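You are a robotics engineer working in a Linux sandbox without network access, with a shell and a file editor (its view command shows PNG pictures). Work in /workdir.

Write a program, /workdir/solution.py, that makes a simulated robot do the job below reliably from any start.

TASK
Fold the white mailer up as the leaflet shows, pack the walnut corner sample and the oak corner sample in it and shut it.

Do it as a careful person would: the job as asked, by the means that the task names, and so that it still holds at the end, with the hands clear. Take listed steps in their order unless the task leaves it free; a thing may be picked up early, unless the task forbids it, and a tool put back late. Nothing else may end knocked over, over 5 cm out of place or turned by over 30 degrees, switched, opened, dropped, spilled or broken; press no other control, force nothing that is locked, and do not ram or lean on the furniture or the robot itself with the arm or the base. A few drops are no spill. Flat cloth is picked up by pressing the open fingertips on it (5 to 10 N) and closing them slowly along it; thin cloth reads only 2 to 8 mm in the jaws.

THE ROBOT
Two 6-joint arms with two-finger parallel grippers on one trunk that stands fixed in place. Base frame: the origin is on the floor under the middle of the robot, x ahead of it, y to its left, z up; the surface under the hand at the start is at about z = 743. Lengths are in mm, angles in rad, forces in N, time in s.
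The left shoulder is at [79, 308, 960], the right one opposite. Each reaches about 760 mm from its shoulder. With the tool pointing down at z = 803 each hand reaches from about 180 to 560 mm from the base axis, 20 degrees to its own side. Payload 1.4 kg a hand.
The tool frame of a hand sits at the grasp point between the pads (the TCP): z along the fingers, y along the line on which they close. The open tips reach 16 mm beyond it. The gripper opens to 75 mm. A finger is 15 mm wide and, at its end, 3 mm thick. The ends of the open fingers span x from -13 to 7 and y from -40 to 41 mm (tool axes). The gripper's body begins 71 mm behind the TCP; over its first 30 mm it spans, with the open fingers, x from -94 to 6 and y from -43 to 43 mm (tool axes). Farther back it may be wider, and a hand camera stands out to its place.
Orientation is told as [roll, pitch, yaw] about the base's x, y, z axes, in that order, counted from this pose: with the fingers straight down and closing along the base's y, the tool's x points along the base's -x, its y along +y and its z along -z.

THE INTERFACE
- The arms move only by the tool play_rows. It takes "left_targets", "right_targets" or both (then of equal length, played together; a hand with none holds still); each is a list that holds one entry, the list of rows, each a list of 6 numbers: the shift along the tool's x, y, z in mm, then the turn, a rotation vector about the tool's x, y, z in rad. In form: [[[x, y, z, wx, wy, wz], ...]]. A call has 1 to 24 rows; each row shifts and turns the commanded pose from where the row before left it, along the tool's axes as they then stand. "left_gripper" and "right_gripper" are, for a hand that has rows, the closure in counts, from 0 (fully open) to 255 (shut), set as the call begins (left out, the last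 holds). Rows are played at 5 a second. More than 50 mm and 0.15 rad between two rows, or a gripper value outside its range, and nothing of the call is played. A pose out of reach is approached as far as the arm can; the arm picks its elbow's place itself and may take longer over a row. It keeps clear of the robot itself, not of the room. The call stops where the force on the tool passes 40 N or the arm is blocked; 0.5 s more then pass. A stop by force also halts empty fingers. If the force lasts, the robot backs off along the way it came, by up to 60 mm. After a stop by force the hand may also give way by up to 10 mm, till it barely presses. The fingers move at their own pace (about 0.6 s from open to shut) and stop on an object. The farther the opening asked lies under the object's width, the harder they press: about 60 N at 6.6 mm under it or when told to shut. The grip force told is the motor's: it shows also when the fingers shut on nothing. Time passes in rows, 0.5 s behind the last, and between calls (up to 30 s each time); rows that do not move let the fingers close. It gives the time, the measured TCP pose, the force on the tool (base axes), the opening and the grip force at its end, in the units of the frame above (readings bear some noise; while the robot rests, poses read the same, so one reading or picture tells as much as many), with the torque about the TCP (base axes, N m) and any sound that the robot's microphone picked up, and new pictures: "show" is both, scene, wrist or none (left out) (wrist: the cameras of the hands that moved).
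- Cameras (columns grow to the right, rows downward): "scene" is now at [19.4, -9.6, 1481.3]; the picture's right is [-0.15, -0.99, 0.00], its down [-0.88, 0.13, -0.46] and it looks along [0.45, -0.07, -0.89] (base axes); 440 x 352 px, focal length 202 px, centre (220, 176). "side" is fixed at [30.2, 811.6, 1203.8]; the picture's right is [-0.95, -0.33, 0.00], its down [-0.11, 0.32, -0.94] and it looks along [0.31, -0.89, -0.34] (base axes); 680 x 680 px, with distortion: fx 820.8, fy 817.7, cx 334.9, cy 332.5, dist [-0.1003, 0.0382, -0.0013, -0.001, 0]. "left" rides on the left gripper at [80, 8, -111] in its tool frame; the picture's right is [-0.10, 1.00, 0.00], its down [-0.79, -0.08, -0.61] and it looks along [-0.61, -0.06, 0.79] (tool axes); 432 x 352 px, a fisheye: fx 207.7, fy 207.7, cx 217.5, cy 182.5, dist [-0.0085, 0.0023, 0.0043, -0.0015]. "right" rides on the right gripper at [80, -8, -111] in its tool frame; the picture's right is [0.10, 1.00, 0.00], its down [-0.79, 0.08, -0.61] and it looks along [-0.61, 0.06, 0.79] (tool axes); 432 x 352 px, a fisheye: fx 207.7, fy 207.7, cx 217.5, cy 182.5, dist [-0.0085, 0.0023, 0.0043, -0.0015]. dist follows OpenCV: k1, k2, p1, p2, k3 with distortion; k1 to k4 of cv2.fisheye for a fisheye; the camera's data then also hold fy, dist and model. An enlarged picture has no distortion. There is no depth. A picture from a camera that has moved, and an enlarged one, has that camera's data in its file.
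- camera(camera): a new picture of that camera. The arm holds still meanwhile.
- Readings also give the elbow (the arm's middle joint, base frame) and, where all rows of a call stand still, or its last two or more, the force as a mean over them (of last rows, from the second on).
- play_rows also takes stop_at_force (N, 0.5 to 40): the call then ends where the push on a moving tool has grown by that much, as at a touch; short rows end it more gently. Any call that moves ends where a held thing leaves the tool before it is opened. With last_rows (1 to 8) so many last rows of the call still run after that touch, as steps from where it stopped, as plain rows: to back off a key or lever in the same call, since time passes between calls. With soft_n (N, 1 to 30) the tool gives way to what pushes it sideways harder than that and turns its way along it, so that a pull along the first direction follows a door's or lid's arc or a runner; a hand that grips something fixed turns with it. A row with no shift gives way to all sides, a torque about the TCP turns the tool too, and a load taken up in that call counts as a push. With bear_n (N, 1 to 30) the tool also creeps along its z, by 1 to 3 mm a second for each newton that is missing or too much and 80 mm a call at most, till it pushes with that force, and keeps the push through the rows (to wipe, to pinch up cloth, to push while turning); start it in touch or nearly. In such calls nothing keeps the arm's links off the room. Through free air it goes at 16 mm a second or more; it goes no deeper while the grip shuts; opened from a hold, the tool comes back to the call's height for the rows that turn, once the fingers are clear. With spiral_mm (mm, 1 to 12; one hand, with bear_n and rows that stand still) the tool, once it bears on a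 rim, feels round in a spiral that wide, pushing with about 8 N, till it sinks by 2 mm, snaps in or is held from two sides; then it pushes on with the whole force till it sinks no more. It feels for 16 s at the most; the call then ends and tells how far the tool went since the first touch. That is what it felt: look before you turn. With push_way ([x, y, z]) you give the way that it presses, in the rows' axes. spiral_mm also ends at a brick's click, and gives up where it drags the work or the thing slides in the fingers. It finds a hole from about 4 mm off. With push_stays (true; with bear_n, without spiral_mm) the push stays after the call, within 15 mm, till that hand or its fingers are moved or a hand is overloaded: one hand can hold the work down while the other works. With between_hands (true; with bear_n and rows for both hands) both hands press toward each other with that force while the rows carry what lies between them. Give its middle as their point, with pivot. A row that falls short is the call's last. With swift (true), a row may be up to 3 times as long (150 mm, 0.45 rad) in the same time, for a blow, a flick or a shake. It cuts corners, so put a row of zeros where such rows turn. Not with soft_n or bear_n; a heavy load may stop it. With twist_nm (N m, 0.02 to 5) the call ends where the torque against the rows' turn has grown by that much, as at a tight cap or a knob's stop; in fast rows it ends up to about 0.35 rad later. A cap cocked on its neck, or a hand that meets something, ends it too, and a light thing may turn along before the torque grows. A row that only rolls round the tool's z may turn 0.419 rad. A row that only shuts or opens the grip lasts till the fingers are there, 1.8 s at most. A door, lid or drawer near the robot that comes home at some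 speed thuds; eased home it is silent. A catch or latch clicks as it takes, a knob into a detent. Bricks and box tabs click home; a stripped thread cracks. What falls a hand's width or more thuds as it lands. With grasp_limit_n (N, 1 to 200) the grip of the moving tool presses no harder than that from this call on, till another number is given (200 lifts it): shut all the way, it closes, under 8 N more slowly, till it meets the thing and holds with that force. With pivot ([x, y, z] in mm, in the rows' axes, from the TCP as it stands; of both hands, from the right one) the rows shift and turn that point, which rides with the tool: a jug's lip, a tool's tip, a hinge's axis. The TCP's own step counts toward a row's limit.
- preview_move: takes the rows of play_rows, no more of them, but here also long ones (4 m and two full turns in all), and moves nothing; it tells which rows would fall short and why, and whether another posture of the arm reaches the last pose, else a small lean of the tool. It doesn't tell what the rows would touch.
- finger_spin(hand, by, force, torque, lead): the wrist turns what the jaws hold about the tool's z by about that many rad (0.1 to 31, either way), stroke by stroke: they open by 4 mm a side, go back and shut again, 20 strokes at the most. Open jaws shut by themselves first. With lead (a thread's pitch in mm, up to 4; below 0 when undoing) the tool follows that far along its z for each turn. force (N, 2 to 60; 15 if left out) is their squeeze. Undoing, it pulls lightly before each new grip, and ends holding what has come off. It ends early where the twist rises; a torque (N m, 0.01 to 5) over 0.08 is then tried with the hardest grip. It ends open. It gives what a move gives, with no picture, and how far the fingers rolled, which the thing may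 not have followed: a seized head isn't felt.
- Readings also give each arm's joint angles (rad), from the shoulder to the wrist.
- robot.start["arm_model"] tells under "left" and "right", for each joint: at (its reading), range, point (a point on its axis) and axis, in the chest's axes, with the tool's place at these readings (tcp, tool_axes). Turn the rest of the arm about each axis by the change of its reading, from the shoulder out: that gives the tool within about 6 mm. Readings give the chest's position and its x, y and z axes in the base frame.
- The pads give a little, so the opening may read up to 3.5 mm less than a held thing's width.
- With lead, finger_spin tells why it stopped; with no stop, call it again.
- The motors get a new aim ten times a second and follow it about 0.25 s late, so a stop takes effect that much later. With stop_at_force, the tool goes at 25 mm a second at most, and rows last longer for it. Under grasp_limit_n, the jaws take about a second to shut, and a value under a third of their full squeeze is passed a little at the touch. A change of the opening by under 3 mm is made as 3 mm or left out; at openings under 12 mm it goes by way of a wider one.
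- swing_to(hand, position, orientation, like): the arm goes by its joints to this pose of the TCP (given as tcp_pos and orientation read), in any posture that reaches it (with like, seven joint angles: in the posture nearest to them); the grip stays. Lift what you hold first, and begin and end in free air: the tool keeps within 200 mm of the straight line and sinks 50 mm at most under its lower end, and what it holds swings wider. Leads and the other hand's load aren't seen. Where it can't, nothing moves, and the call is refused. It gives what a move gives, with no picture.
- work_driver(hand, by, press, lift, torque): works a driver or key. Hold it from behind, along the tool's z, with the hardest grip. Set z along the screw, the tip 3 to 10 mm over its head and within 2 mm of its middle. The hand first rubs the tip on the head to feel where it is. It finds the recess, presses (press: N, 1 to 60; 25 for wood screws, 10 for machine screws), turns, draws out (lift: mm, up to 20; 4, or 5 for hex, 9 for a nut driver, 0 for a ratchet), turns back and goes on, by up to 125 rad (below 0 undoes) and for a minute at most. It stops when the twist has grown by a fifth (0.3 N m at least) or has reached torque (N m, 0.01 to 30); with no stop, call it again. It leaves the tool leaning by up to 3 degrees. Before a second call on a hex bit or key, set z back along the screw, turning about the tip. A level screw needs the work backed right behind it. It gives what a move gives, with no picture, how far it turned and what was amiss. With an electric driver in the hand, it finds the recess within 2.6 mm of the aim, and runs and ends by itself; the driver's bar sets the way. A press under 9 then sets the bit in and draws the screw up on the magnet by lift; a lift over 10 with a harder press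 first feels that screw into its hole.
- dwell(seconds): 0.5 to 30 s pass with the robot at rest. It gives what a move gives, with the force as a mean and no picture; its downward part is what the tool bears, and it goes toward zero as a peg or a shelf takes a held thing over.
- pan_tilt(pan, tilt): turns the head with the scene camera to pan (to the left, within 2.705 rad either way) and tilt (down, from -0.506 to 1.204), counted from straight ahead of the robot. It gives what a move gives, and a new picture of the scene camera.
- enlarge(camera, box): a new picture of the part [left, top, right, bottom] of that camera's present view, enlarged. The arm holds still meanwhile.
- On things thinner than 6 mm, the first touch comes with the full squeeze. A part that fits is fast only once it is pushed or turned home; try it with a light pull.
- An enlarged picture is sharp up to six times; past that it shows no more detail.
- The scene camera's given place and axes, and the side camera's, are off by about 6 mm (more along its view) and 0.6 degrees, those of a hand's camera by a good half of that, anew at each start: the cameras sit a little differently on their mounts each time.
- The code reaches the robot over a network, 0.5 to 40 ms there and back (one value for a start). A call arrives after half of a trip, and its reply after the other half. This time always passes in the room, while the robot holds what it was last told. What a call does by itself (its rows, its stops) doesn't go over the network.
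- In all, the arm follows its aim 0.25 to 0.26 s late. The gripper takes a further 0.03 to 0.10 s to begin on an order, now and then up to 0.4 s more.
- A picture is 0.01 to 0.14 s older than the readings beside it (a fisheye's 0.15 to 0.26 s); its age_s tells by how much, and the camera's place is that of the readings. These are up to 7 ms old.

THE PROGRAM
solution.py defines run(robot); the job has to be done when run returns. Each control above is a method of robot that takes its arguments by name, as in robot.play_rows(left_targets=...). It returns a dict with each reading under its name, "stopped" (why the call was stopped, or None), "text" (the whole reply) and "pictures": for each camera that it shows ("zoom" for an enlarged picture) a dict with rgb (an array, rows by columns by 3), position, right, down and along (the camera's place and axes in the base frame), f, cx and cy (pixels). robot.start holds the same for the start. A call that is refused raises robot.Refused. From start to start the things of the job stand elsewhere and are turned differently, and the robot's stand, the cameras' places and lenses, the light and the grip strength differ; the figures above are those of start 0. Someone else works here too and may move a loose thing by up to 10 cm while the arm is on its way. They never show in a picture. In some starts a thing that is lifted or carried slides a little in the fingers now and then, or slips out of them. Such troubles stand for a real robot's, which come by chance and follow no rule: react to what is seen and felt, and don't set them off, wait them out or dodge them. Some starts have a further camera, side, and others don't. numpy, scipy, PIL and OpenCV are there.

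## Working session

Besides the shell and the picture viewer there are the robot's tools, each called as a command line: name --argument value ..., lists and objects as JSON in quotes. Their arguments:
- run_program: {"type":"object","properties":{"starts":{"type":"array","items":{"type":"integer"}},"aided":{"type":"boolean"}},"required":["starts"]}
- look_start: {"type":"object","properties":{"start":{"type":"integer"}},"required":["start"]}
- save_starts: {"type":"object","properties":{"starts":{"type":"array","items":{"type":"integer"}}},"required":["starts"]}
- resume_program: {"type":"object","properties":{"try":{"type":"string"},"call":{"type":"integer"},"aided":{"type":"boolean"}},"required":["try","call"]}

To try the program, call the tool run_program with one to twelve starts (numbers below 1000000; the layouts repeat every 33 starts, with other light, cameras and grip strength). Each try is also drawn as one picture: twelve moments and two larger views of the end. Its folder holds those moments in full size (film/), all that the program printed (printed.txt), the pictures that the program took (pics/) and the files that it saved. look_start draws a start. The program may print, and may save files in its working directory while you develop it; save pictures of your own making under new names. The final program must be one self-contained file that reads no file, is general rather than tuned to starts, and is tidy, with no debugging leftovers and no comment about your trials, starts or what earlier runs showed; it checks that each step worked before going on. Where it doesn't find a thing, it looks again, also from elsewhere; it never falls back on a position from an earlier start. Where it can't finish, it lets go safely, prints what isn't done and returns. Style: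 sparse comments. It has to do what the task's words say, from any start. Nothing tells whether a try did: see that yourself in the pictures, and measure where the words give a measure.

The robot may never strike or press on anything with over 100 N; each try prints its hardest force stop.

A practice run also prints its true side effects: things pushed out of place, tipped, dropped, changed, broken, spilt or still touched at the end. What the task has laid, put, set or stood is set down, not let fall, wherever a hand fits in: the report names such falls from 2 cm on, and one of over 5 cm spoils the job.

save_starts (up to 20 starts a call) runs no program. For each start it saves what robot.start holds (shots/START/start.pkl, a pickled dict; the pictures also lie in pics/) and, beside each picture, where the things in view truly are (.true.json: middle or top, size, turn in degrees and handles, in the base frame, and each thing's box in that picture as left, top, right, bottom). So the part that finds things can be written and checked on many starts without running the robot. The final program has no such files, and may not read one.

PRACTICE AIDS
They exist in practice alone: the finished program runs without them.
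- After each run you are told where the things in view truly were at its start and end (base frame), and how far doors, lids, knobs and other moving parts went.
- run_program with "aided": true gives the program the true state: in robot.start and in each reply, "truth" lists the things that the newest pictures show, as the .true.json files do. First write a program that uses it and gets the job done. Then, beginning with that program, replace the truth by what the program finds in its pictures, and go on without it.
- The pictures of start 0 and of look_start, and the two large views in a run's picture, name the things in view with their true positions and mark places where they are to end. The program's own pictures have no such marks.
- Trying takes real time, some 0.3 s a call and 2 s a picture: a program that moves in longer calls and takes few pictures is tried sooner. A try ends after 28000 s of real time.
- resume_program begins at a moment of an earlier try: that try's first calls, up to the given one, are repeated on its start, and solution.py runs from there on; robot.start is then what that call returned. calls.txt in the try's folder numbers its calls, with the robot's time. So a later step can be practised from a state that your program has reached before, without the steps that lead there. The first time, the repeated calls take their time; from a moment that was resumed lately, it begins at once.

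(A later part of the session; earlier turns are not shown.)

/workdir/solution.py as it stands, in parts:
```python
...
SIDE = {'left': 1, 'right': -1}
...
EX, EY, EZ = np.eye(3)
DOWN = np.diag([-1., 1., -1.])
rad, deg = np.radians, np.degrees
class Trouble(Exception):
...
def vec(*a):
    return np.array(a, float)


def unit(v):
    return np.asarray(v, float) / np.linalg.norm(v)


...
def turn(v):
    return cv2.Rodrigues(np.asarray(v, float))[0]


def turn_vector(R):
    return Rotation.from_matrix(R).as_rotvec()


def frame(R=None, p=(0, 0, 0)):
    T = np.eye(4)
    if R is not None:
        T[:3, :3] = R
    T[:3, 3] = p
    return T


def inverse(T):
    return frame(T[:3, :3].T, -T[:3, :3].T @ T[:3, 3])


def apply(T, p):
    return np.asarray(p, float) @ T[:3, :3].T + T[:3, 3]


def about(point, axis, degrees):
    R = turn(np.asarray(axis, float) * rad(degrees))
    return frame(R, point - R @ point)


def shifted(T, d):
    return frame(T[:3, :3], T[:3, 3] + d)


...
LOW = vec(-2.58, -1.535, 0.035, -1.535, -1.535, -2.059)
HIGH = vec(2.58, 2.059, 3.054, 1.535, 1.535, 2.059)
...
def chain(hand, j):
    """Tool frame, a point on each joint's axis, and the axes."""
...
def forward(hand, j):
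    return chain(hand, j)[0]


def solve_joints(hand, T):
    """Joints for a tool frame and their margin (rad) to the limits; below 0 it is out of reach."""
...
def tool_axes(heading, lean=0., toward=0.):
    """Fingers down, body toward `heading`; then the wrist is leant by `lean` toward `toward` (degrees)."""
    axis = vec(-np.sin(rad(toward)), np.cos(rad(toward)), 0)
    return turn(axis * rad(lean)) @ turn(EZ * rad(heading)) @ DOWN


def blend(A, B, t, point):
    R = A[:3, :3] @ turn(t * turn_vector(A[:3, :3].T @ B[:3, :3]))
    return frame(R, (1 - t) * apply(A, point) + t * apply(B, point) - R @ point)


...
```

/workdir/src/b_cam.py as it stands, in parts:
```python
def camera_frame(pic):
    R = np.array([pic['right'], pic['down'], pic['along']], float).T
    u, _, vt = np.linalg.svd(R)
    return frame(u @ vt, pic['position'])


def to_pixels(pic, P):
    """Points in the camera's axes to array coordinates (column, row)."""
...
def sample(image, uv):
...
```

```bash
cd /workdir
cat > src/c_box.py <<'E'
# The mailer's cutting pattern (mm): x runs from the front wall to the lid, y to the left.
HALF = 1.5
WALL_X, WALL_Y, HEIGHT = 66.5, 108.2, 63.
EAR_Y, TOP_Y, INNER_Y, END_Y = 105., 171.4, 178.1, 240.
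LID_X, TUCK_X, END_X, WING_Y = 129.5, 259., 315., 97.


def both_sides(points):
    return points + [(x, -y) for x, y in points[::-1]]


def cutting_pattern():
    """name: (parent, point on the crease, axis of the fold, outline)."""
    panels = {
        'base': (None, (0, 0), EX, both_sides([(-WALL_X, WALL_Y), (WALL_X, WALL_Y)])),
        'front': ('base', (-WALL_X, 0), EY,
                  both_sides([(-119.3, 3.5), (-123, 9), (-129.7, 11), (-129.7, 105.5), (-WALL_X, 105.5)])),
        'back': ('base', (WALL_X, 0), -EY, both_sides([(WALL_X, 105.5), (LID_X, 105.5)])),
        'lid': ('back', (LID_X, 0), -EY, both_sides([(LID_X, 97.8), (TUCK_X, 97.8)])),
        'tuck': ('lid', (TUCK_X, 0), -EY,
                 both_sides([(TUCK_X, 92.6), (293, 92.6), (304, 89.7), (312, 81.5), (END_X, 70)]))}
    for name, s in SIDE.items():
        def add(key, parent, y, outline):
            points = [(a, s * b) for a, b in outline]
            panels[f'{name} {key}'] = (parent, (0, s * y), s * EX, points[::s])
        ear = [(70, EAR_Y), (70, 164.3), (73.7, 168), (112, 168), (125, 142.7), (127.3, EAR_Y)]
        add('front ear', 'front', EAR_Y, [(-x, y) for x, y in ear[::-1]])
        add('back ear', 'back', EAR_Y, ear)
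        add('outer', 'base', WALL_Y, [(-68, WALL_Y), (-68, TOP_Y), (68, TOP_Y), (68, WALL_Y)])
        add('top', f'{name} outer', TOP_Y, [(-63.6, TOP_Y), (-63.6, INNER_Y), (63.6, INNER_Y), (63.6, TOP_Y)])
        add('inner', f'{name} top', INNER_Y,
            [(-63.5, INNER_Y), (-61, END_Y), (-48, END_Y), (-46, 242.7), (-24, 242.7), (-22, END_Y),
             (22, END_Y), (24, 242.7), (46, 242.7), (48, END_Y), (61, END_Y), (63.5, INNER_Y)])
        add('wing', 'lid', WING_Y, [(132, WING_Y), (133.3, 106), (138, 115.2), (146, 124.7), (160, 136),
                                    (186, 151.3), (233, 151.3), (252, WING_Y)])
    return {k: (parent, vec(*point, 0), axis, np.array([(x, y, 0.) for x, y in outline]))
            for k, (parent, point, axis, outline) in panels.items()}


PANELS = cutting_pattern()


def inside(outline, xy):
    hit = np.zeros(len(xy), bool)
    for a, b in zip(outline, np.roll(outline, -1, 0)):
        if a[1] != b[1]:
            crossing = a[0] + (xy[:, 1] - a[1]) * (b[0] - a[0]) / (b[1] - a[1])
            hit ^= ((a[1] > xy[:, 1]) != (b[1] > xy[:, 1])) & (xy[:, 0] < crossing)
    return hit


def edge_samples(step=6.):
    """Points along all panel edges: panel, point, outward normal, and whether the flat blank ends there."""
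    names, points, normals = [], [], []
    for name, (_, _, _, outline) in PANELS.items():
        for a, b in zip(outline, np.roll(outline, -1, 0)):
            n = int(np.linalg.norm(b - a) / step) if np.linalg.norm(b - a) > 9 else 0
            for t in (np.arange(n) + 0.5) / max(n, 1):
                names.append(name)
                points.append(a + t * (b - a))
                normals.append(np.cross(EZ, unit(b - a)))
    points, normals = np.array(points), np.array(normals)
    covered = np.any([inside(p[3], points + 6 * normals) for p in PANELS.values()], 0)
    return np.array(names), points, normals, ~covered


EDGE_PANEL, EDGE_POINT, EDGE_NORMAL, EDGE_IS_RIM = edge_samples()
RIM, RIM_NORMAL = EDGE_POINT[EDGE_IS_RIM] + HALF * EZ, EDGE_NORMAL[EDGE_IS_RIM]


def panel_frames(pose, angles):
    frames = {None: pose}
    for name, (parent, point, axis, _) in PANELS.items():
        frames[name] = frames[parent] @ about(point, axis, angles.get(name, 0.))
    return frames


def flat_pose(x, y, z, heading):
    return frame(turn(EZ * rad(heading)), (x, y, z))


def heading_of(T):
    return deg(np.arctan2(T[1, 0], T[0, 0]))


E
cat > src/d_see.py <<'E'
def greenness(rgb):
    rgb = rgb.astype(np.float32)
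    return (rgb[..., 1] - rgb[..., 0]) / (rgb[..., 1] + rgb[..., 0] + 10)


def in_picture(pic, uv, margin=3):
    h, w = pic['rgb'].shape[:2]
    ok = (uv[..., 0] > margin) & (uv[..., 0] < w - 1 - margin) & (uv[..., 1] > margin) & (uv[..., 1] < h - 1 - margin)
    if pic.get('model') == 'fisheye':
        ok &= np.hypot(uv[..., 0] - w / 2, uv[..., 1] - h / 2) < 0.5 * w - margin
    return ok


def top_view(pic, camera, z, xs, ys):
    """The picture laid onto the level plane at z; rows follow xs and columns ys."""
    X, Y = np.meshgrid(xs, ys, indexing='ij')
    uv = to_pixels(pic, apply(inverse(camera), np.stack([X, Y, np.full(X.shape, z)], -1)))
    return sample(pic['rgb'], uv) * in_picture(pic, uv, 0)[..., None].astype(np.uint8)


def match_blank(pic, camera, z):
    """Rough pose of the flat blank, and the share of it and of its surround that fits."""
    step, reach, middle = 5., 62, vec(70, 0, 0)
    xs, ys = np.arange(-100, 1050, step), np.arange(-800, 800, step)
    view = top_view(pic, camera, z, xs, ys)
    green = greenness(view) > 0.16
    if green.sum() < 500:
        return None, 0.
    level = np.median(view[green][:, 1])
    white = ~green & (view.min(-1) > 0.95 * level)
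    signed = white.astype(np.float32) - green
    best = (-1, None)
    for heading in range(0, 360, 3):
        shape = np.zeros((2 * reach + 1,) * 2, np.uint8)
        R = turn(EZ * rad(heading))
        for panel in PANELS.values():
            cv2.fillPoly(shape, [np.round(((panel[3] - middle) @ R.T)[:, 1::-1] / step + reach).astype(np.int32)], 1)
        template = 2. * shape - cv2.dilate(shape, np.ones((9, 9), np.uint8))
        score = cv2.matchTemplate(signed, template.astype(np.float32), cv2.TM_CCORR) / np.abs(template).sum()
        i, k = np.unravel_index(score.argmax(), score.shape)
        if score[i, k] > best[0]:
            best = (score[i, k], frame(R, vec(xs[i + reach], ys[k + reach], z) - R @ middle))
    return best[1], best[0]


def peak(scores, offsets):
    """Sub-step place and height of each row's maximum."""
    rows = np.arange(len(scores))
    k = np.clip(scores.argmax(1), 1, scores.shape[1] - 2)
    a, b, c = scores[rows, k - 1], scores[rows, k], scores[rows, k + 1]
    fine = np.clip((c - a) / np.maximum(2 * (2 * b - a - c), 1e-6), -1, 1)
    return offsets[k] + fine * (offsets[1] - offsets[0]), b


def image_normals(pic, view, points, normals, tangents):
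    uv = to_pixels(pic, apply(view, points))
    along = to_pixels(pic, apply(view, points + tangents)) - uv
    n = np.c_[-along[:, 1], along[:, 0]] / (np.linalg.norm(along, axis=1, keepdims=True) + 1e-9)
    return uv, n * np.sign(np.sum(n * (to_pixels(pic, apply(view, points + normals)) - uv), 1))[:, None]


def rim_matches(pic, view, reach):
    """Where the flat blank's rim shows as a step from white to green; view takes it into the camera's axes."""
    red = cv2.GaussianBlur(pic['rgb'][..., 0].astype(np.float32), (0, 0), 0.6)
    green = cv2.GaussianBlur(greenness(pic['rgb']), (0, 0), 0.8)
    uv, n = image_normals(pic, view, RIM, RIM_NORMAL, np.cross(EZ, RIM_NORMAL))
    offsets = np.arange(-reach, reach + 0.1, 0.5)
    n1 = n[:, None]
    q = uv[:, None] + offsets[None, :, None] * n1
    bright = sample(red, q - n1)
    step = (bright - sample(red, q + n1)) * in_picture(pic, q)
    step *= (sample(green, q + 4 * n1) > 0.13) & (np.abs(sample(green, q - 4 * n1)) < 0.1)
    at, height = peak(step, offsets)
    ok = (height > max(12, 0.4 * np.percentile(height, 85))) & (apply(view, RIM)[:, 2] > 20)
    return RIM[ok], (uv + at[:, None] * n)[ok], n[ok]


def nudge(T, x):
    return T @ frame(turn(x[3:] / 1000), x[:3])


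def fit_rim(pics, view, reaches):
    """Refines the blank's pose in the axes of one camera; also gives the number of rim points that fit."""
    good = 0
    for reach in reaches:
        found = [(pic, *rim_matches(pic, view, reach)) for pic in pics]

        def misses(x):
            V = inverse(nudge(inverse(view), x))
            return np.concatenate([np.sum((to_pixels(pic, apply(V, P)) - uv) * n, 1) for pic, P, uv, n in found])
        if sum(len(f[1]) for f in found) < 30:
            return view, 0
        x = least_squares(lambda x: np.r_[misses(x), x[:3] / 40, x[3:] / 200], np.zeros(6),
                          loss='cauchy', f_scale=reach / 5, max_nfev=20).x
        good = int((np.abs(misses(x)) < 0.8).sum())
        view = inverse(nudge(inverse(view), x))
    return view, good


E
cat > src/e_arm.py <<'E'
STICTION = vec(5.5, 24, 15, 12, 14, 12) / 1000
BACKLASH = vec(2.9, 1.5, 0.7, 1.6, 2.1, 1.5) / 1000
SAG = vec(0, 0, 0, 3.5, 2, 0) / 1000
STIFFNESS = vec(80, 80, 80, 10, 10, 10) * 1000
# Spread of the base's shift and turn, the joints' zeros, and the camera's shift and turn (mm, mrad).
SPREAD = vec(15, 15, 15, 12, 12, 12, 10, 15, 15, 60, 60, 60, 3, 3, 3, 5, 5, 5)
TIP = vec(0, 0, 16)
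NO_PUSH = np.zeros(3)


class Arm:
    """One arm: its readings, its calibration and the aim that it was last given."""

    def __init__(self, hand, reading):
        self.hand = hand
        self.errors = np.zeros(18)
        self.command = self.pose_in(reading)
        self.mount = None
        self.read(reading)
        self.aim, self.lead, self.push = self.joints.copy(), np.zeros(6), NO_PUSH
        self.point = TIP

    def pose_in(self, reading):
        R = Rotation.from_euler('xyz', reading[self.hand + '_orientation']).as_matrix() @ DOWN
        return frame(R, reading[self.hand + '_tcp_pos'])

    def read(self, reading):
        self.raw = self.pose_in(reading)
        self.joints = solve_joints(self.hand, self.raw)[0]
        self.opening = reading[self.hand + '_opening']
        self.force = vec(*reading[self.hand + '_force'])
        self.lag = solve_joints(self.hand, self.command)[0] - self.joints
        self.links = self.joints - BACKLASH * np.clip(1.5 * self.lag / STICTION, -1, 1)

    def base(self, errors):
        shoulder = vec(60, 300 * SIDE[self.hand], 960)
        return nudge(frame(None, shoulder), errors[:6]) @ frame(None, -shoulder)

    def sag(self, j):
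        T, points, axes = chain(self.hand, j)
        lever = np.sum(np.cross(apply(T, (-44, 0, -110)) - points, -EZ) * axes, 1)
        return SAG * np.tanh(lever / 15)

    def pose_at(self, j, errors=None):
        errors = self.errors if errors is None else errors
        return self.base(errors) @ forward(self.hand, j + errors[6:12] / 1000 + self.sag(j))

    def joints_for(self, T):
        j, margin = solve_joints(self.hand, inverse(self.base(self.errors)) @ T)
        j = j - self.errors[6:12] / 1000
        j = j - self.sag(j)
        stretch = 0.97 - np.cos(j[2] - 0.2401) if margin > -0.03 or j[2] > 0.3 else margin
        return j, min((j - LOW).min(), (HIGH - j).min(), stretch)

    @property
    def pose(self):
        return self.pose_at(self.links)

    @property
    def goal(self):
        return self.pose_at(self.aim)

    @property
    def camera(self):
        return nudge(self.pose @ self.mount, self.errors[12:])

    def calibrate(self, views):
        """views: link angles with the camera pose that was seen there. Returns each view's miss in mm."""
        def misses(errors):
            out = []
            for j, camera in views:
                T = self.pose_at(j, errors)
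                D = inverse(T) @ camera @ inverse(nudge(self.mount, errors[12:]))
                out.append(np.r_[D[:3, 3], 200 * turn_vector(D[:3, :3])])
            return np.array(out)
        for loss in ('soft_l1', 'cauchy'):
            self.errors = least_squares(lambda e: np.r_[misses(e).ravel() / 0.7, e / SPREAD], self.errors,
                                        loss=loss, f_scale=3, x_scale=SPREAD, max_nfev=20).x
        return np.linalg.norm(misses(self.errors), axis=1)

    def commanded(self):
        """The pose to ask for so that the soft joints reach the aim and give the push."""
        T, points, axes = chain(self.hand, self.aim)
        torque = np.cross(axes, apply(T, self.point) - points) @ self.push
        return forward(self.hand, np.clip(self.aim + self.lead + torque / STIFFNESS, LOW + 0.005, HIGH - 0.005))

    def step_to(self, T, push):
        j = self.joints_for(T)[0]
        d, full = j - self.aim, STICTION + BACKLASH
        self.lead += (np.sign(d) * full - self.lead) * np.minimum(np.abs(d) / 0.003, 1)
        self.aim, self.push = j, push
        return self.commanded()

    def trim(self):
        """Changes the lead so that joints which stuck short of their aim move on to it."""
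        d = self.aim - self.links
        wanted = np.where(d * self.lag > 0, np.maximum(np.abs(self.lag), 0.8 * STICTION), 0.9 * STICTION + BACKLASH)
        off = np.abs(d) > vec(1.2, 1.5, 2, 2.5, 3, 8) / 1000
        self.lead = np.where(off, np.sign(d) * np.minimum(wanted, 2 * STICTION) + self.joints - self.links, self.lead)
        return self.commanded()


class Hands:
    """Moves both arms along paths of true tool poses."""

    def __init__(self, robot):
        self.robot = robot
        self.arms = {hand: Arm(hand, robot.start) for hand in SIDE}
        self.heard = ''

    def take(self, reply):
        if 'left_tcp_pos' in reply:
            for arm in self.arms.values():
                arm.read(reply)
        self.heard += ' '.join(line for line in reply['text'].split('\n') if 'click' in line or 'thud' in line)
        return reply

    def send(self, poses, openings=None, **options):
        rows = {hand: [] for hand in poses}
        ends = {hand: [self.arms[hand].command] for hand in poses}
        for group in zip(*poses.values()):
            starts = [ends[hand][-1] for hand in poses]
            steps = [inverse(A) @ B for A, B in zip(starts, group)]
            n = 1 + int(max(max(np.linalg.norm(D[:3, 3]) / 48, np.linalg.norm(turn_vector(D[:3, :3])) / 0.145)
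                            for D in steps))
            for hand, A, B in zip(poses, starts, group):
                for i in range(1, n + 1):
                    T = blend(A, B, i / n, np.zeros(3))
                    D = inverse(ends[hand][-1]) @ T
                    rows[hand].append([*map(float, D[:3, 3]), *map(float, turn_vector(D[:3, :3]))])
                    ends[hand].append(T)
        for hand, mm in (openings or {}).items():
            options[hand + '_gripper'] = int(np.clip(round(255 * (1 - mm / 75)), 0, 255))
        count = len(next(iter(rows.values())))
        for k in range(0, count, 24):
            reply = self.robot.play_rows(**{hand + '_targets': [r[k:k + 24]] for hand, r in rows.items()}, **options)
            for hand in poses:
                arm = self.arms[hand]
                arm.command = arm.pose_in(reply) if reply['stopped'] else ends[hand][min(k + 24, count)]
            self.take(reply)
            if reply['stopped']:
                for hand in poses:
                    arm = self.arms[hand]
                    arm.aim, arm.lead, arm.push = arm.joints.copy(), np.zeros(6), NO_PUSH
                break
        return reply

    def move(self, paths, speed=60., pushes=None, openings=None, **options):
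        """paths: for each hand a pose or equally many poses. pushes: the force to build up on the way."""
        paths = {h: [self.arms[h].goal] + (list(p) if np.ndim(p) == 3 else [p]) for h, p in paths.items()}
        for hand in {**(openings or {}), **(pushes or {})}:
            paths.setdefault(hand, [self.arms[hand].goal] * max([2] + [len(p) for p in paths.values()]))
        fine = {hand: [] for hand in paths}
        for k in range(1, len(next(iter(paths.values())))):
            steps = [inverse(p[k - 1]) @ p[k] for p in paths.values()]
            span = max(max(np.linalg.norm(apply(D, TIP) - TIP), 130 * np.linalg.norm(turn_vector(D[:3, :3])))
                       for D in steps)
            n = max(int(np.ceil(span / (speed / 5) - 0.01)), 3 if pushes and len(paths[next(iter(paths))]) == 2 else 1)
            for hand, p in paths.items():
                fine[hand] += [blend(p[k - 1], p[k], (i + 1) / n, TIP) for i in range(n)]
        poses = {}
        for hand, path in fine.items():
            arm = self.arms[hand]
            if min(arm.joints_for(T)[1] for T in path) < -0.03:
                raise Trouble(f'a pose is out of the {hand} hand\'s reach')
        for hand, path in fine.items():
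            arm = self.arms[hand]
            before, after = arm.push, np.asarray((pushes or {}).get(hand, arm.push), float)
            poses[hand] = [arm.step_to(T, before + (after - before) * (i + 1) / len(path)) for i, T in enumerate(path)]
        return self.send(poses, openings, **options)

    def settle(self, *hands, within=1.2, tries=4):
        for _ in range(tries):
            off = [h for h in hands if self.miss(h) > within]
            if not off:
                break
            self.send({h: [self.arms[h].trim()] * 2 for h in off})

    def miss(self, hand):
        arm = self.arms[hand]
        return np.linalg.norm(apply(arm.pose, TIP) - apply(arm.goal, TIP))

    def grip(self, openings, **options):
        return self.send({h: [self.arms[h].command] * 2 for h in openings}, openings, **options)

    def travel(self, goals, over=0., speed=200., **options):
        """Through free air: up to the height `over`, across with the joints turning evenly, and down."""
        paths = {}
        for hand, B in goals.items():
            arm = self.arms[hand]
            A = arm.goal
            A1, B1 = (shifted(T, EZ * max(0., over - T[2, 3])) for T in (A, B))
            ja, jb = arm.joints_for(A1)[0], arm.joints_for(B1)[0]
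            across = []
            for t in np.linspace(0, 1, 7):
                T = arm.pose_at(ja + t * (jb - ja))
                straight = frame(T[:3, :3], (1 - t) * A1[:3, 3] + t * B1[:3, 3])
                across.append(straight if arm.joints_for(straight)[1] > 0 else T)
            paths[hand] = across + [B]
        return self.move(paths, speed, **options)


E
cat > src/f_cell.py <<'E'
def rest_pose(hand):
    return frame(tool_axes(20 * SIDE[hand], 12, 180 + 20 * SIDE[hand]), (260, 385 * SIDE[hand], 985))


class Bench(Hands):
    """The arms together with what the cameras have found."""

    def __init__(self, robot):
        super().__init__(robot)
        self.scene = robot.start['pictures']['scene']
        self.head_error = np.eye(4)
        self.table = 750.
        self.box = None
        self.angles = {}

    @property
    def head(self):
        return camera_frame(self.scene) @ self.head_error

    def overview(self):
        self.scene = self.robot.camera(camera='scene')['pictures']['scene']
        return self.scene

    def close_up(self, points, margin=8):
        uv = to_pixels(self.scene, apply(inverse(self.head), points))
        h, w = self.scene['rgb'].shape[:2]
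        middle = (uv.min(0) + uv.max(0)) / 2
        size = vec(w, h) * np.clip(((np.ptp(uv, axis=0) + 2 * margin) / (w, h)).max(), 1 / 6, 1)
        corner = np.clip(middle - size / 2, 0, vec(w, h) - size)
        return self.robot.enlarge(camera='scene', box=[int(round(v)) for v in (*corner, *(corner + size))])['pictures']['zoom']

    def hand_view(self, hand):
        arm = self.arms[hand]
        pic = self.send({hand: [arm.command] * 3}, show='wrist')['pictures'][hand]
        if arm.mount is None:
            arm.mount = inverse(arm.raw) @ camera_frame(pic)
        return pic

    def rest(self, *hands):
        self.travel({hand: rest_pose(hand) for hand in hands or SIDE})

    def find_blank(self):
        """Finds the flat blank with the head camera; this also levels that camera and gives the board's height."""
        for look in ((0., 1.07), (0.3, 1.0), (-0.3, 1.0)):
            self.scene = self.take(self.robot.pan_tilt(pan=look[0], tilt=look[1]))['pictures']['scene']
            self.robot.dwell(seconds=0.5)
            pose, share = match_blank(self.overview(), self.head, self.table)
            if share < 0.5:
                continue
            view, good = fit_rim([self.close_up(apply(pose, RIM))], inverse(self.head) @ pose, (16, 10, 5, 3))
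            if good < 120:
                continue
            pose = self.head @ view
            parts = (RIM[:, 0] > 125, (RIM[:, 0] < 125) & (RIM[:, 1] > 0), (RIM[:, 0] < 125) & (RIM[:, 1] < 0))
            view, good = fit_rim([self.close_up(apply(pose, RIM[part]), 4) for part in parts], view, (5, 3, 3))
            pose = self.head @ view
            self.box = flat_pose(*pose[:3, 3], heading_of(pose))
            self.head_error = inverse(camera_frame(self.scene)) @ self.box @ inverse(view)
            self.table = self.box[2, 3] - HALF
            return
        raise Trouble('the flat mailer was not found')

    def calibration_poses(self, hand):
        s = SIDE[hand]
        middle = apply(self.box, (40, 0, 0))
        middle[0] = np.clip(middle[0], 350, 430)
        way = deg(np.arctan2(middle[1] - 300 * s, middle[0] - 60))
        for dx, dy, z, roll, lean, toward in (
                (0, 120, 130, 0, 0, 0), (20, 140, 70, 85, 25, 90), (40, 40, 90, 70, 30, -90),
                (0, -60, 70, 60, 35, 180), (60, -20, 130, 0, 25, 180), (-40, -40, 70, 0, 0, 0),
                (-50, 20, 80, -60, 30, -90), (20, 0, 110, -85, 35, 150), (-20, 110, 70, -70, 10, 0),
                (50, 90, 80, -10, 30, 110)):
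            T = frame(tool_axes(way + s * roll, lean, way + s * toward), middle + vec(dx, s * dy, z))
            if self.arms[hand].joints_for(T)[1] > 0.05:
                yield T

    def calibrate(self, hand):
        arm, views = self.arms[hand], []
        for T in list(self.calibration_poses(hand)):
            self.travel({hand: T}, openings={hand: 0})
            pic = self.hand_view(hand)
            view, good = fit_rim([pic], inverse(arm.camera) @ self.box, (30, 25, 15, 8, 4, 3)[2 * bool(views):])
            if good > 60:
                views.append((arm.links, self.box @ inverse(view)))
                if len(views) in (1, 3):
                    arm.calibrate(views)
        misses = arm.calibrate(views) if views else np.zeros(0)
        LOG('cal', hand, misses, arm.errors)
        self.rest(hand)
        return (misses < 3).sum() >= 6


E
cat > dev.py <<'E'
import pickle, traceback
np.set_printoptions(suppress=True,precision=1,linewidth=200)
_LOGF=open('log.txt','w')
def LOG(*a):
    print(f'[{Spy.n}]',*[round(float(x),2) if isinstance(x,(float,np.floating)) else x for x in a],file=_LOGF,flush=True)
class Spy:
    n=0; truth={}; shots=[]
    def __init__(s,robot): s._r=robot; s.start=robot.start; s.Refused=robot.Refused; s.note(robot.start)
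    def note(s,r):
        for t in r.get('truth') or []: Spy.truth[t['name'].replace('white mailer ','')]=dict(t,n=Spy.n)
    def __getattr__(s,k):
        f=getattr(s._r,k)
        def g(**a):
            Spy.n+=1; r=f(**a); s.note(r)
            if r.get('stopped'): LOG('STOPPED',r['stopped'])
            if k=='play_rows':
                for l in r['text'].split('\n'):
                    if not l.startswith(('time','left_','right_','chest','head','left joints','right joints')) and l.strip(): LOG('TEXT',l[:220])
            return r
        return g
def CHECK(b,name):
    d={k:v for k,v in b.__dict__.items() if k!='robot'}
    pickle.dump((Spy.n,d),open(f'ck_{name}.pkl','wb')); LOG('CHECKPOINT',name)
def RESUME(robot,cls,path):
    n,d=pickle.load(open('/workdir/runs/'+path,'rb')); b=cls.__new__(cls); b.__dict__.update(d); b.robot=robot; Spy.n=n
    for h,a in list(b.arms.items()):
        x=Arm.__new__(Arm); x.__dict__.update(a); b.arms[h]=x
    return b
def CHECK(b,name):
    d={k:v for k,v in b.__dict__.items() if k!='robot'}; d['arms']={h:a.__dict__ for h,a in b.arms.items()}
    pickle.dump((Spy.n,d),open(f'ck_{name}.pkl','wb')); LOG('CHECKPOINT',name)
def SNAP(b,label,cam='side',at=(20,0,50),half=210):
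    from PIL import Image, ImageDraw
    n0=Spy.n
    if cam=='side':
        if not hasattr(b,'side'): b.side=b.robot.start['pictures'].get('side')
        c=b.side
        if c is None: cam='scene'
    if cam=='side':
        d=apply(b.box,at)-c['position']; z=d@c['along']; u=c['cx']+c['f']*(d@c['right'])/z; v=c['cy']+c['f']*(d@c['down'])/z; r=half*c['f']/z
        u=np.clip(u,r,680-r); v=np.clip(v,.8*r,680-.8*r)
        p=b.robot.enlarge(camera='side',box=[int(u-r),int(v-.8*r),int(u+r),int(v+.8*r)])['pictures']['zoom']
    elif cam=='scene': p=b.close_up(apply(b.box,np.array(at)+np.array([[-.7,-1,0],[.7,1,0]])*half*.8),0)
    else: p=b.robot.camera(camera=cam)['pictures'][cam]
    im=Image.fromarray(p['rgb']).resize((480,384),Image.LANCZOS); ImageDraw.Draw(im).text((3,3),f'{Spy.n} {label}',fill=(255,255,0),font_size=16,stroke_width=1,stroke_fill=(0,0,0))
    im.save(f'snap_{Spy.n:04d}.jpg',quality=88)
    T={k:t for k,t in Spy.truth.items() if t['n']>n0}
    short=lambda k:k.replace('left ','L').replace('right ','R').replace(' wall','').replace('wall ','').replace('front ear','fe').replace('back ear','be').replace('lid wing','wing')
    m=T.get('white mailer')
    LOG('SNAP',label,*([m['centre'],m['yaw']+90,'tilt',m['tilt']] if m else []),' '.join(f"{short(k)}={t['now']:.0f}" for k,t in sorted(T.items()) if 'now' in t and abs(t['now'])>.5))
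def TIPS(b,h): a=b.arms[h]; I=inverse(b.box); return apply(I@a.pose,TIP),apply(I@a.goal,TIP),I[:3,:3]@a.force
E
cat > build.sh <<'E'
#!/bin/bash
# build.sh exp.py : dev build
cd /workdir; cat src/[a-y]_*.py dev.py $1 > solution.py; python3 -m py_compile solution.py
E
chmod +x build.sh
cat > exp.py <<'E'
def run(robot):
    b=Bench(Spy(robot)); b.side=robot.start['pictures'].get('side')
    b.rest(); b.find_blank(); LOG(b.box[:3,3],heading_of(b.box),b.head_error[:3,3],turn_vector(b.head_error[:3,:3])*1e3)
    for h in SIDE: b.calibrate(h)
    CHECK(b,'cal')
    h='left'; a=b.arms[h]
    rng=np.random.default_rng(0)
    for i in range(6):
        T=b.box@frame(tool_axes(rng.uniform(-90,0),20,rng.uniform(0,180)),rng.uniform([-50,0,50],[100,200,100]))
        b.travel({h:T}); e=[b.miss(h)]
        for k in range(4): b.settle(h,within=.7,tries=1); e.append(b.miss(h))
        LOG('settle',np.array(e))
    for lean,tw in ((0,0),(35,180),(35,90)):
        R=tool_axes(-10,lean,tw-10); T=b.box@frame(R,vec(30,290,8)-R@TIP)
        b.travel({h:T},over=b.table+60); b.settle(h)
        b.move({h:shifted(T,-9*EZ)},20); LOG('down',*TIPS(b,h))
        for F in [(0,0,-2),(0,0,-5),(0,0,-10),(0,0,-15),(4,0,-15),(-4,0,-15),(0,4,-15),(0,-4,-15),(0,0,0)]:
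            b.move({},pushes={h:F}); r=b.grip({h:0})
            Tm,pts,ax=chain(h,a.joints); J=np.cross(ax,apply(Tm,TIP)-pts)
            LOG(F,TIPS(b,h)[0],np.array(r[h+'_mean force']),'lag',a.lag*1e3,'dq',(a.joints-a.aim)*1e3,'tau',-J@r[h+'_mean force']/100)
        b.move({h:shifted(T,30*EZ)})
E
./build.sh exp.py
```

```text
(no output)
```

run_program --starts '[22]' --aided true

```text
start 22: the program crashed; ended at 102 s after 54 calls; force stops 0; side effects: none; picture: runs/006_start22/film.png
truly, at the start (base frame, mm): white mailer middle [394.0, 32.0, 758.0], turned -81.0 degrees; walnut corner sample middle [514.0, 326.0, 766.0], turned -88.0 degrees; white mailer inside top [398.0, 32.0, 759.0], turned -81.0 degrees; oak corner sample middle [520.0, -260.0, 766.0], turned -50.0 degrees; white mailer left front ear middle [277.0, 150.0, 758.0], turned to -0.0 degrees (shut 90.0, open 0.0); white mailer left outer wall middle [372.0, 170.0, 758.0], turned to 0.0 degrees (shut 90.0, open 0.0); white mailer left wall top middle [366.0, 204.0, 758.0], turned to -0.0 degrees (shut 90.0, open 0.0); white mailer left inner wall middle [361.0, 238.0, 758.0], turned to -0.0 degrees (shut 90.0, open 0.0); white mailer front wall middle [297.0, 16.0, 758.0], turned to 0.0 degrees (shut 90.0, open 0.0); white mailer left back ear middle [468.0, 180.0, 758.0], turned to 0.0 degrees (shut 90.0, open 0.0); white mailer back wall middle [491.0, 47.0, 758.0], turned to 0.0 degrees (shut 90.0, open 0.0); white mailer right front ear middle [320.0, -117.0, 758.0], turned to -0.0 degrees (shut 90.0, open 0.0); white mailer left lid wing middle [568.0, 182.0, 758.0], turned to 0.0 degrees (shut 90.0, open 0.0); white mailer right outer wall middle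 [416.0, -106.0, 758.0], turned to 0.0 degrees (shut 90.0, open 0.0); white mailer lid middle [586.0, 63.0, 758.0], turned to -0.0 degrees (shut 90.0, open 0.0); packing work board middle [523.0, -49.0, 752.0], turned -81.0 degrees
truly, at the end (base frame, mm): white mailer middle [394.0, 32.0, 758.0], turned -81.0 degrees; walnut corner sample middle [514.0, 326.0, 766.0], turned -88.0 degrees; white mailer inside top [398.0, 32.0, 759.0], turned -81.0 degrees; oak corner sample middle [520.0, -260.0, 766.0], turned -50.0 degrees; white mailer left back ear middle [468.0, 180.0, 758.0], turned to 0.0 degrees (shut 90.0, open 0.0); white mailer left outer wall middle [372.0, 170.0, 758.0], turned to 0.0 degrees (shut 90.0, open 0.0); white mailer left wall top middle [366.0, 204.0, 758.0], turned to -0.0 degrees (shut 90.0, open 0.0); white mailer back wall middle [491.0, 47.0, 758.0], turned to 0.0 degrees (shut 90.0, open 0.0); white mailer left inner wall middle [361.0, 238.0, 758.0], turned to -0.0 degrees (shut 90.0, open 0.0); white mailer left lid wing middle [568.0, 182.0, 758.0], turned to 0.0 degrees (shut 90.0, open 0.0); white mailer left front ear middle [277.0, 150.0, 758.0], turned to -0.0 degrees (shut 90.0, open 0.0); white mailer lid middle [586.0, 63.0, 758.0], turned to -0.0 degrees (shut 90.0, open 0.0); white mailer front wall middle [297.0, 16.0, 758.0], turned to 0.0 degrees (shut 90.0, open 0.0); packing work board middle [523.0, -49.0, 752.0], turned -81.0 degrees; white mailer right back ear middle [511.0, -86.0, 758.0], turned to 0.0 degrees (shut 90.0, open 0.0); white mailer tuck flap middle [678.0, 77.0, 758.0], turned to -0.0 degrees (shut 90.0, open 0.0)
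truly, parts that move: white mailer left front ear turns from 90 (shut) to 0 (open) degrees: -0 at the start, -0 to -0 on the way, -0 at the end; white mailer left outer wall turns from 90 (shut) to 0 (open) degrees: 0 at the start, 0 to 0 on the way, 0 at the end; white mailer left wall top turns from 90 (shut) to 0 (open) degrees: -0 at the start, -0 to -0 on the way, -0 at the end; white mailer left inner wall turns from 90 (shut) to 0 (open) degrees: -0 at the start, -0 to -0 on the way, -0 at the end; white mailer front wall turns from 90 (shut) to 0 (open) degrees: 0 at the start, 0 to 0 on the way, 0 at the end; white mailer left back ear turns from 90 (shut) to 0 (open) degrees: 0 at the start, 0 to 0 on the way, 0 at the end; white mailer back wall turns from 90 (shut) to 0 (open) degrees: 0 at the start, 0 to 0 on the way, 0 at the end; white mailer right front ear turns from 90 (shut) to 0 (open) degrees: -0 at the start, -0 to -0 on the way, -0 at the end
Traceback (most recent call last):
  File "solution.py", line 701, in run
    b.travel({h:T}); e=[b.miss(h)]
    ~~~~~~~~^^^^^^^
  File "solution.py", line 546, in travel
    return self.move(paths, speed, **options)
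           ~~~~~~~~~^^^^^^^^^^^^^^^^^^^^^^^^^
  File "solution.py", line 511, in move
    raise Trouble(f'a pose is out of the {hand} hand\'s reach')
<run_path>.Trouble: a pose is out of the left hand's reach
```

```bash
cd /workdir; cat $(ls -d runs/*|tail -1)/log.txt
```

```text
[8] [394.4  31.6 751. ] 9.65 [ 3.2 -5.6  0.3] [-6.9 -3.8  2.1]
[28] cal left [0.7 0.8 1.1 0.9 0.8 0.4 0.7 0.9 0.7 0.7] [  4.4   0.6  -9.3  -0.8 -11.1   8.9   6.    8.2   4.4  21.2 -31.6  -5.6   1.1  -0.1   3.8   0.7   0.7   0.1]
[43] cal right [1.1 0.6 0.5 1.5 1.1 0.6 0.8] [  9.7  -0.1  -9.4  -2.2  -3.2   5.6   3.9   3.9  -0.9  23.6  -0.9 -68.9  -0.4  -2.1  -0.5   3.9   0.1  -0.3]
[45] CHECKPOINT cal
[50] settle [4.7 3.7 4.9 4.3 1.7]
[54] settle [5.2 3.2 2.  0.6 0.6]
```

```bash
cd /workdir; cat > exp.py <<'E'
def run(robot):
    b=RESUME(Spy(robot),Bench,'006_start22/ck_cal.pkl')
    h='left'; a=b.arms[h]
    T=b.box@frame(tool_axes(-40,10,120),(0,100,90)); b.travel({h:T})
    j=solve_joints(h,a.command)[0]; d=vec(1,-1,1,1,1,1)*.006; j0=a.joints.copy()
    for s in [8]+[1]*9+[0]+[-1]*13+[-5,-5,5,5,5]:
        j=j+s*d; b.send({h:[forward(h,j)]*2}); LOG(s,(a.joints-j0)*1e3,a.lag*1e3)
    for lean,tw in ((0,0),(35,130),(35,40)):
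        R=tool_axes(-50,lean,tw); T=b.box@frame(R,vec(30,0,10)-R@TIP)
        b.travel({h:T},over=b.table+60); b.settle(h)
        b.move({h:shifted(T,-8.5*EZ)},20); LOG('down',*TIPS(b,h))
        for F in [(0,0,-2),(0,0,-8),(0,0,-15),(4,0,-15),(-4,0,-15),(0,0,0)]:
            b.move({},pushes={h:F}); r=b.grip({h:0})
            Tm,pts,ax=chain(h,a.joints); J=np.cross(ax,apply(Tm,TIP)-pts)
            LOG(F,TIPS(b,h)[0],np.array(r[h+'_mean force']),'lag',a.lag*1e3,'dq',((a.joints-a.aim)*1e3).round(),'tau',-J@r[h+'_mean force']/100)
        b.move({h:shifted(T,30*EZ)})
E
./build.sh exp.py
```

```text
(no output)
```

resume_program --try "006_start22" --call 45

```text
start 22: the program ran to its end; ended at 181 s after 84 calls; force stops 0; side effects: none; picture: runs/007_start22/film.png
truly, at the start (base frame, mm): white mailer middle [394.0, 32.0, 758.0], turned -81.0 degrees; walnut corner sample middle [514.0, 326.0, 766.0], turned -88.0 degrees; white mailer inside top [398.0, 32.0, 759.0], turned -81.0 degrees; oak corner sample middle [520.0, -260.0, 766.0], turned -50.0 degrees; white mailer left front ear middle [277.0, 150.0, 758.0], turned to -0.0 degrees (shut 90.0, open 0.0); white mailer left outer wall middle [372.0, 170.0, 758.0], turned to 0.0 degrees (shut 90.0, open 0.0); white mailer left wall top middle [366.0, 204.0, 758.0], turned to -0.0 degrees (shut 90.0, open 0.0); white mailer left inner wall middle [361.0, 238.0, 758.0], turned to -0.0 degrees (shut 90.0, open 0.0); white mailer front wall middle [297.0, 16.0, 758.0], turned to 0.0 degrees (shut 90.0, open 0.0); white mailer left back ear middle [468.0, 180.0, 758.0], turned to 0.0 degrees (shut 90.0, open 0.0); white mailer back wall middle [491.0, 47.0, 758.0], turned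 to 0.0 degrees (shut 90.0, open 0.0); white mailer right front ear middle [320.0, -117.0, 758.0], turned to -0.0 degrees (shut 90.0, open 0.0); white mailer left lid wing middle [568.0, 182.0, 758.0], turned to 0.0 degrees (shut 90.0, open 0.0); white mailer right outer wall middle [416.0, -106.0, 758.0], turned to 0.0 degrees (shut 90.0, open 0.0); white mailer lid middle [586.0, 63.0, 758.0], turned to -0.0 degrees (shut 90.0, open 0.0); packing work board middle [523.0, -49.0, 752.0], turned -81.0 degrees
truly, at the end (base frame, mm): white mailer middle [394.0, 32.0, 758.0], turned -81.0 degrees; walnut corner sample middle [514.0, 326.0, 766.0], turned -88.0 degrees; white mailer inside top [398.0, 32.0, 759.0], turned -81.0 degrees; oak corner sample middle [520.0, -260.0, 766.0], turned -50.0 degrees; white mailer back wall middle [491.0, 47.0, 758.0], turned to 0.0 degrees (shut 90.0, open 0.0); packing work board middle [523.0, -49.0, 752.0], turned -81.0 degrees; white mailer front wall middle [297.0, 16.0, 758.0], turned to -0.0 degrees (shut 90.0, open 0.0); white mailer left outer wall middle [372.0, 170.0, 758.0], turned to 0.0 degrees (shut 90.0, open 0.0); white mailer left back ear middle [468.0, 180.0, 758.0], turned to 0.0 degrees (shut 90.0, open 0.0); white mailer right outer wall middle [416.0, -106.0, 758.0], turned to 0.0 degrees (shut 90.0, open 0.0); white mailer right back ear middle [511.0, -86.0, 758.0], turned to 0.0 degrees (shut 90.0, open 0.0); white mailer lid middle [586.0, 63.0, 758.0], turned to -0.0 degrees (shut 90.0, open 0.0); white mailer left wall top middle [366.0, 204.0, 758.0], turned to -0.0 degrees (shut 90.0, open 0.0); white mailer right wall top middle [422.0, -141.0, 758.0], turned to -0.0 degrees (shut 90.0, open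 0.0); white mailer left front ear middle [277.0, 150.0, 758.0], turned to -0.0 degrees (shut 90.0, open 0.0); white mailer left lid wing middle [568.0, 182.0, 758.0], turned to 0.0 degrees (shut 90.0, open 0.0)
truly, parts that move: white mailer left front ear turns from 90 (shut) to 0 (open) degrees: -0 at the start, -0 to -0 on the way, -0 at the end; white mailer left outer wall turns from 90 (shut) to 0 (open) degrees: 0 at the start, 0 to 0 on the way, 0 at the end; white mailer left wall top turns from 90 (shut) to 0 (open) degrees: -0 at the start, -0 to -0 on the way, -0 at the end; white mailer left inner wall turns from 90 (shut) to 0 (open) degrees: -0 at the start, -0 to -0 on the way, -0 at the end; white mailer front wall turns from 90 (shut) to 0 (open) degrees: 0 at the start, 0 to 0 on the way, -0 at the end; white mailer left back ear turns from 90 (shut) to 0 (open) degrees: 0 at the start, 0 to 0 on the way, 0 at the end; white mailer back wall turns from 90 (shut) to 0 (open) degrees: 0 at the start, 0 to 0 on the way, 0 at the end; white mailer right front ear turns from 90 (shut) to 0 (open) degrees: -0 at the start, -0 to -0 on the way, -0 at the end
```

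```bash
cd /workdir; cat $(ls -d runs/*|tail -1)/log.txt
```

```text
[47] 8 [35.  -4.3  8.7 19.3 18.9 53.6] [ 12.3 -23.8   9.3  21.8  12.3  19.4]
[48] 1 [40.4 -7.4 20.1 24.4 26.6 59.1] [ 12.9 -26.7   3.9  22.8  10.6  19.9]
[49] 1 [ 48.2 -19.3  26.8  29.7  25.2  68.7] [ 11.2 -20.8   3.2  23.4  18.   16.2]
[50] 1 [ 53.3 -24.2  31.   36.3  35.3  73.9] [ 12.  -21.9   5.   22.8  13.9  17. ]
[51] 1 [ 57.2 -30.4  35.1  47.3  44.2  76. ] [ 14.1 -21.7   6.9  17.8  11.   20.9]
[52] 1 [ 64.5 -33.4  42.1  53.5  49.1  88.4] [ 12.8 -24.7   5.9  17.6  12.1  14.6]
[53] 1 [ 76.1 -39.8  52.4  56.4  49.2  97. ] [  7.2 -24.3   1.6  20.7  18.1  11.9]
[54] 1 [ 75.2 -43.4  52.2  61.6  61.5  96.2] [ 14.1 -26.7   7.8  21.5  11.7  18.7]
[55] 1 [ 85.9 -52.4  60.   67.7  61.7 101.9] [  9.4 -23.6   6.   21.5  17.5  19. ]
[56] 1 [ 91.1 -51.6  58.   80.6  67.7 112.3] [ 10.2 -30.5  14.   14.5  17.5  14.6]
[57] 0 [ 91.4 -51.8  58.2  80.6  67.6 112.6] [ 10.  -30.3  13.8  14.6  17.6  14.4]
[58] -1 [ 90.6 -51.2  57.8  80.4  67.7 111.8] [  4.7 -24.9   8.2   8.7  11.5   9.1]
[59] -1 [ 88.  -51.5  58.9  77.9  65.3 113.2] [  1.3 -18.6   1.1   5.2   7.9   1.7]
[60] -1 [ 85.  -51.5  59.8  76.9  66.5 111.1] [ -1.6 -12.6  -5.8   0.2   0.7  -2.2]
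[61] -1 [ 84.9 -50.   58.5  78.   64.7 111.1] [ -7.6  -8.1 -10.5  -6.9  -3.4  -8.2]
[62] -1 [ 77.7 -50.1  57.3  78.4  64.7 108.9] [ -6.4  -2.  -15.3 -13.3  -9.5 -12. ]
[63] -1 [ 72.9 -49.9  50.5  77.3  64.2 101. ] [ -7.6   3.8 -14.5 -18.2 -15.  -10.1]
[64] -1 [ 67.9 -50.8  51.8  64.6  58.6  98.8] [ -8.5  10.7 -21.8 -11.5 -15.4 -13.8]
[65] -1 [ 62.7 -49.4  41.2  60.8  52.   95.3] [ -9.3  15.4 -17.2 -13.6 -14.8 -16.4]
[66] -1 [ 55.9 -43.7  31.6  60.3  47.9  90.5] [ -8.6  15.6 -13.6 -19.2 -16.7 -17.6]
[67] -1 [ 48.3 -43.9  31.3  52.3  44.8  82.8] [ -7.   21.8 -19.3 -17.2 -19.6 -15.9]
[68] -1 [ 42.5 -37.6  25.9  44.7  34.4  72. ] [ -7.2  21.5 -19.9 -15.6 -15.1 -11.1]
[69] -1 [ 33.6 -33.4  24.5  37.6  29.8  65.1] [ -4.3  23.3 -24.5 -14.5 -16.6 -10.2]
[70] -1 [ 31.2 -28.7  22.   29.3  20.6  61.6] [ -7.9  24.6 -28.  -12.2 -13.4 -12.7]
[71] -5 [  0.1   3.8 -12.4   3.4  -9.   36.5] [ -6.8  22.1 -23.6 -16.3 -13.8 -17.6]
[72] -5 [-31.5  27.4 -36.4 -26.2 -35.4   3.2] [ -5.2  28.5 -29.6 -16.7 -17.4 -14.3]
[73] 5 [-10.2  26.2 -37.4 -23.7 -33.9  10.4] [ 3.5 -0.3  1.4 10.8 11.1  8.6]
[74] 5 [ 18.5  25.4 -25.4   4.7  -8.2  37. ] [  4.9 -29.5  19.4  12.4  15.4  11.9]
[75] 5 [ 48.6 -14.8  15.8  27.9  19.2  69.1] [  4.7 -19.3   8.2  19.2  18.    9.8]
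[78] down [29.2  2.1  3. ] [30.   0.   1.5] [0.6 0.7 1.8]
[80] (0, 0, -2) [29.   2.1  0.7] [ 8.  -5.8  7.3] lag [ -5.1  33.6  17.7 -24.   11.4  11. ] dq [-3.  3.  3.  3.  8. -2.] tau [-0.4 51.2 47.3 22.4 -1.2 -0.5]
[82] (0, 0, -8) [28.7  1.9 -0. ] [ 7.2 -4.8 12.8] lag [ -4.7  62.6  36.2 -48.    8.6   8.6] dq [-4.  6. -0.  5.  6. -1.] tau [-2.  72.6 54.4 17.1 -2.3 -0.7]
[84] (0, 0, -15) [28.2  2.6 -1.3] [ 5.3 -4.3 18.9] lag [ -4.7 107.7  35.3 -58.4   3.4   7.8] dq [ -4.  -1.  19. -11.   6.  -0.] tau [ 1.2 95.  60.8 10.2 -1.4 -0.4]
[86] (4, 0, -15) [29.2  2.5 -1.3] [-9.1  5.7 17.8] lag [   3.2   98.1   26.  -140.6   42.7   20.8] dq [  2.   1.  15. -10.  11.  -2.] tau [  3.6  55.    0.3 -34.3   0.1   0.5]
[88] (-4, 0, -15) [26.6  2.  -1.6] [ 1.9  1.6 18.4] lag [-16.  110.5  56.2  11.4 -34.6  -1.8] dq [-6.  4. 11.  1. -0. -3.] tau [-10.6  79.9  38.3  -6.4  -5.7  -1.3]
[90] (0, 0, 0) [29.1  2.6  0.9] [-7.   4.8  4. ] lag [ -5.9  24.7   9.9 -14.5  12.8  10.4] dq [-3.  1.  6.  2.  8. -1.] tau [  1.2   0.4 -19.9 -23.3   0.4   0.4]
[97] down [27.4  1.2  4. ] [30.   0.   1.5] [-1.1  0.9  8.8]
[99] (0, 0, -2) [27.   1.4  3.6] [-0.7  0.8  9.1] lag [-5.8 45.6 21.6 -9.6 14.1  8.2] dq [-8. -9.  1. 19.  9. -2.] tau [-1.1 36.9 21.7  7.9 -0.5 -0.2]
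[101] (0, 0, -8) [26.   1.3  2.6] [-1.6  1.8 15. ] lag [-4.6 77.1 39.6 62.3 15.6  8.4] dq [-9. -8.  5. 18.  8. -3.] tau [-2.  59.5 32.9 11.4 -0.9 -0.3]
[103] (0, 0, -15) [23.9  3.1  0.1] [-1.9  1.3 22.1] lag [ -5.1 110.9  65.9 134.4  18.2   8.3] dq [-9. -4.  4. 28.  5. -4.] tau [ 0.4 89.4 52.8 19.   0.2 -0.1]
[105] (4, 0, -15) [25.8  1.8  1.4] [-4.6  2.4 21.8] lag [  4.3 103.9  49.5  67.9  55.4  20. ] dq [-4. -5.  4. 20. 12. -4.] tau [ 3.8 83.3 40.8 12.6  1.3  0.2]
[107] (-4, 0, -15) [20.3  4.1 -2.1] [ 0.2  1.7 23.9] lag [-15.1 118.2  75.3 209.5 -18.5  -2.3] dq [-12.  -4.  11.  27.  -1.  -5.] tau [-6.3 99.4 63.2 24.  -2.3 -0.8]
[109] (0, 0, 0) [27.9  1.6  3.5] [-5.3  4.  12.5] lag [ -6.4  33.6  15.1 -31.5  11.5   8. ] dq [-7. -8.  0. 18. 11. -2.] tau [-0.1 41.1  8.4 -1.2 -0.2 -0. ]
[116] down [25.9  2.2  2.6] [30.  -0.   1.5] [-6.8  3.5  2.5]
[118] (0, 0, -2) [26.2  2.7  1.7] [-10.7   3.8   5.7] lag [  3.6  39.3   4.8 -35.   30.4  15.8] dq [ 3. -3. 15.  5.  3. -1.] tau [ 14.5   0.8 -21.9 -30.1   4.9   2.9]
[120] (0, 0, -8) [27.2  3.  -0.3] [-5.9  1.8 10.7] lag [  4.   70.2  14.3 -75.6  74.1  29.7] dq [ 3. -3. 18. -2.  9. -0.] tau [  9.1  31.9   0.4 -22.6   9.3   3.5]
[122] (0, 0, -15) [27.7  2.7 -1.8] [ 6.3 -2.5 18.2] lag [   5.    96.3   45.1 -138.5  129.9   46. ] dq [ 1.  8.  2.  5. 12.  0.] tau [-7.5 90.1 48.5  0.1 15.1  3.5]
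[124] (4, 0, -15) [28.5  3.8 -2. ] [-12.5   2.7  18.5] lag [  15.7   95.9   15.9 -207.9  152.    55.3] dq [ 4. -0. 19. -7. 13.  1.] tau [ 23.1  51.4  -4.5 -43.5  18.    6.7]
[126] (-4, 0, -15) [26.7  3.4 -1.4] [-0.5  0.3 17.3] lag [ -4.1 113.   41.6 -50.5 110.6  36.8] dq [-3.  1. 18. -1.  8. -1.] tau [  0.3  70.9  26.5 -15.9  14.    4.2]
[128] (0, 0, 0) [26.5  3.2  2.3] [-7.5  2.8  4.9] lag [  0.7  28.4  -0.5 -20.2  23.6  11.4] dq [ 6. -3. 16.  7. -7. -1.] tau [  9.9   4.1 -14.1 -22.1   4.    2.2]
```

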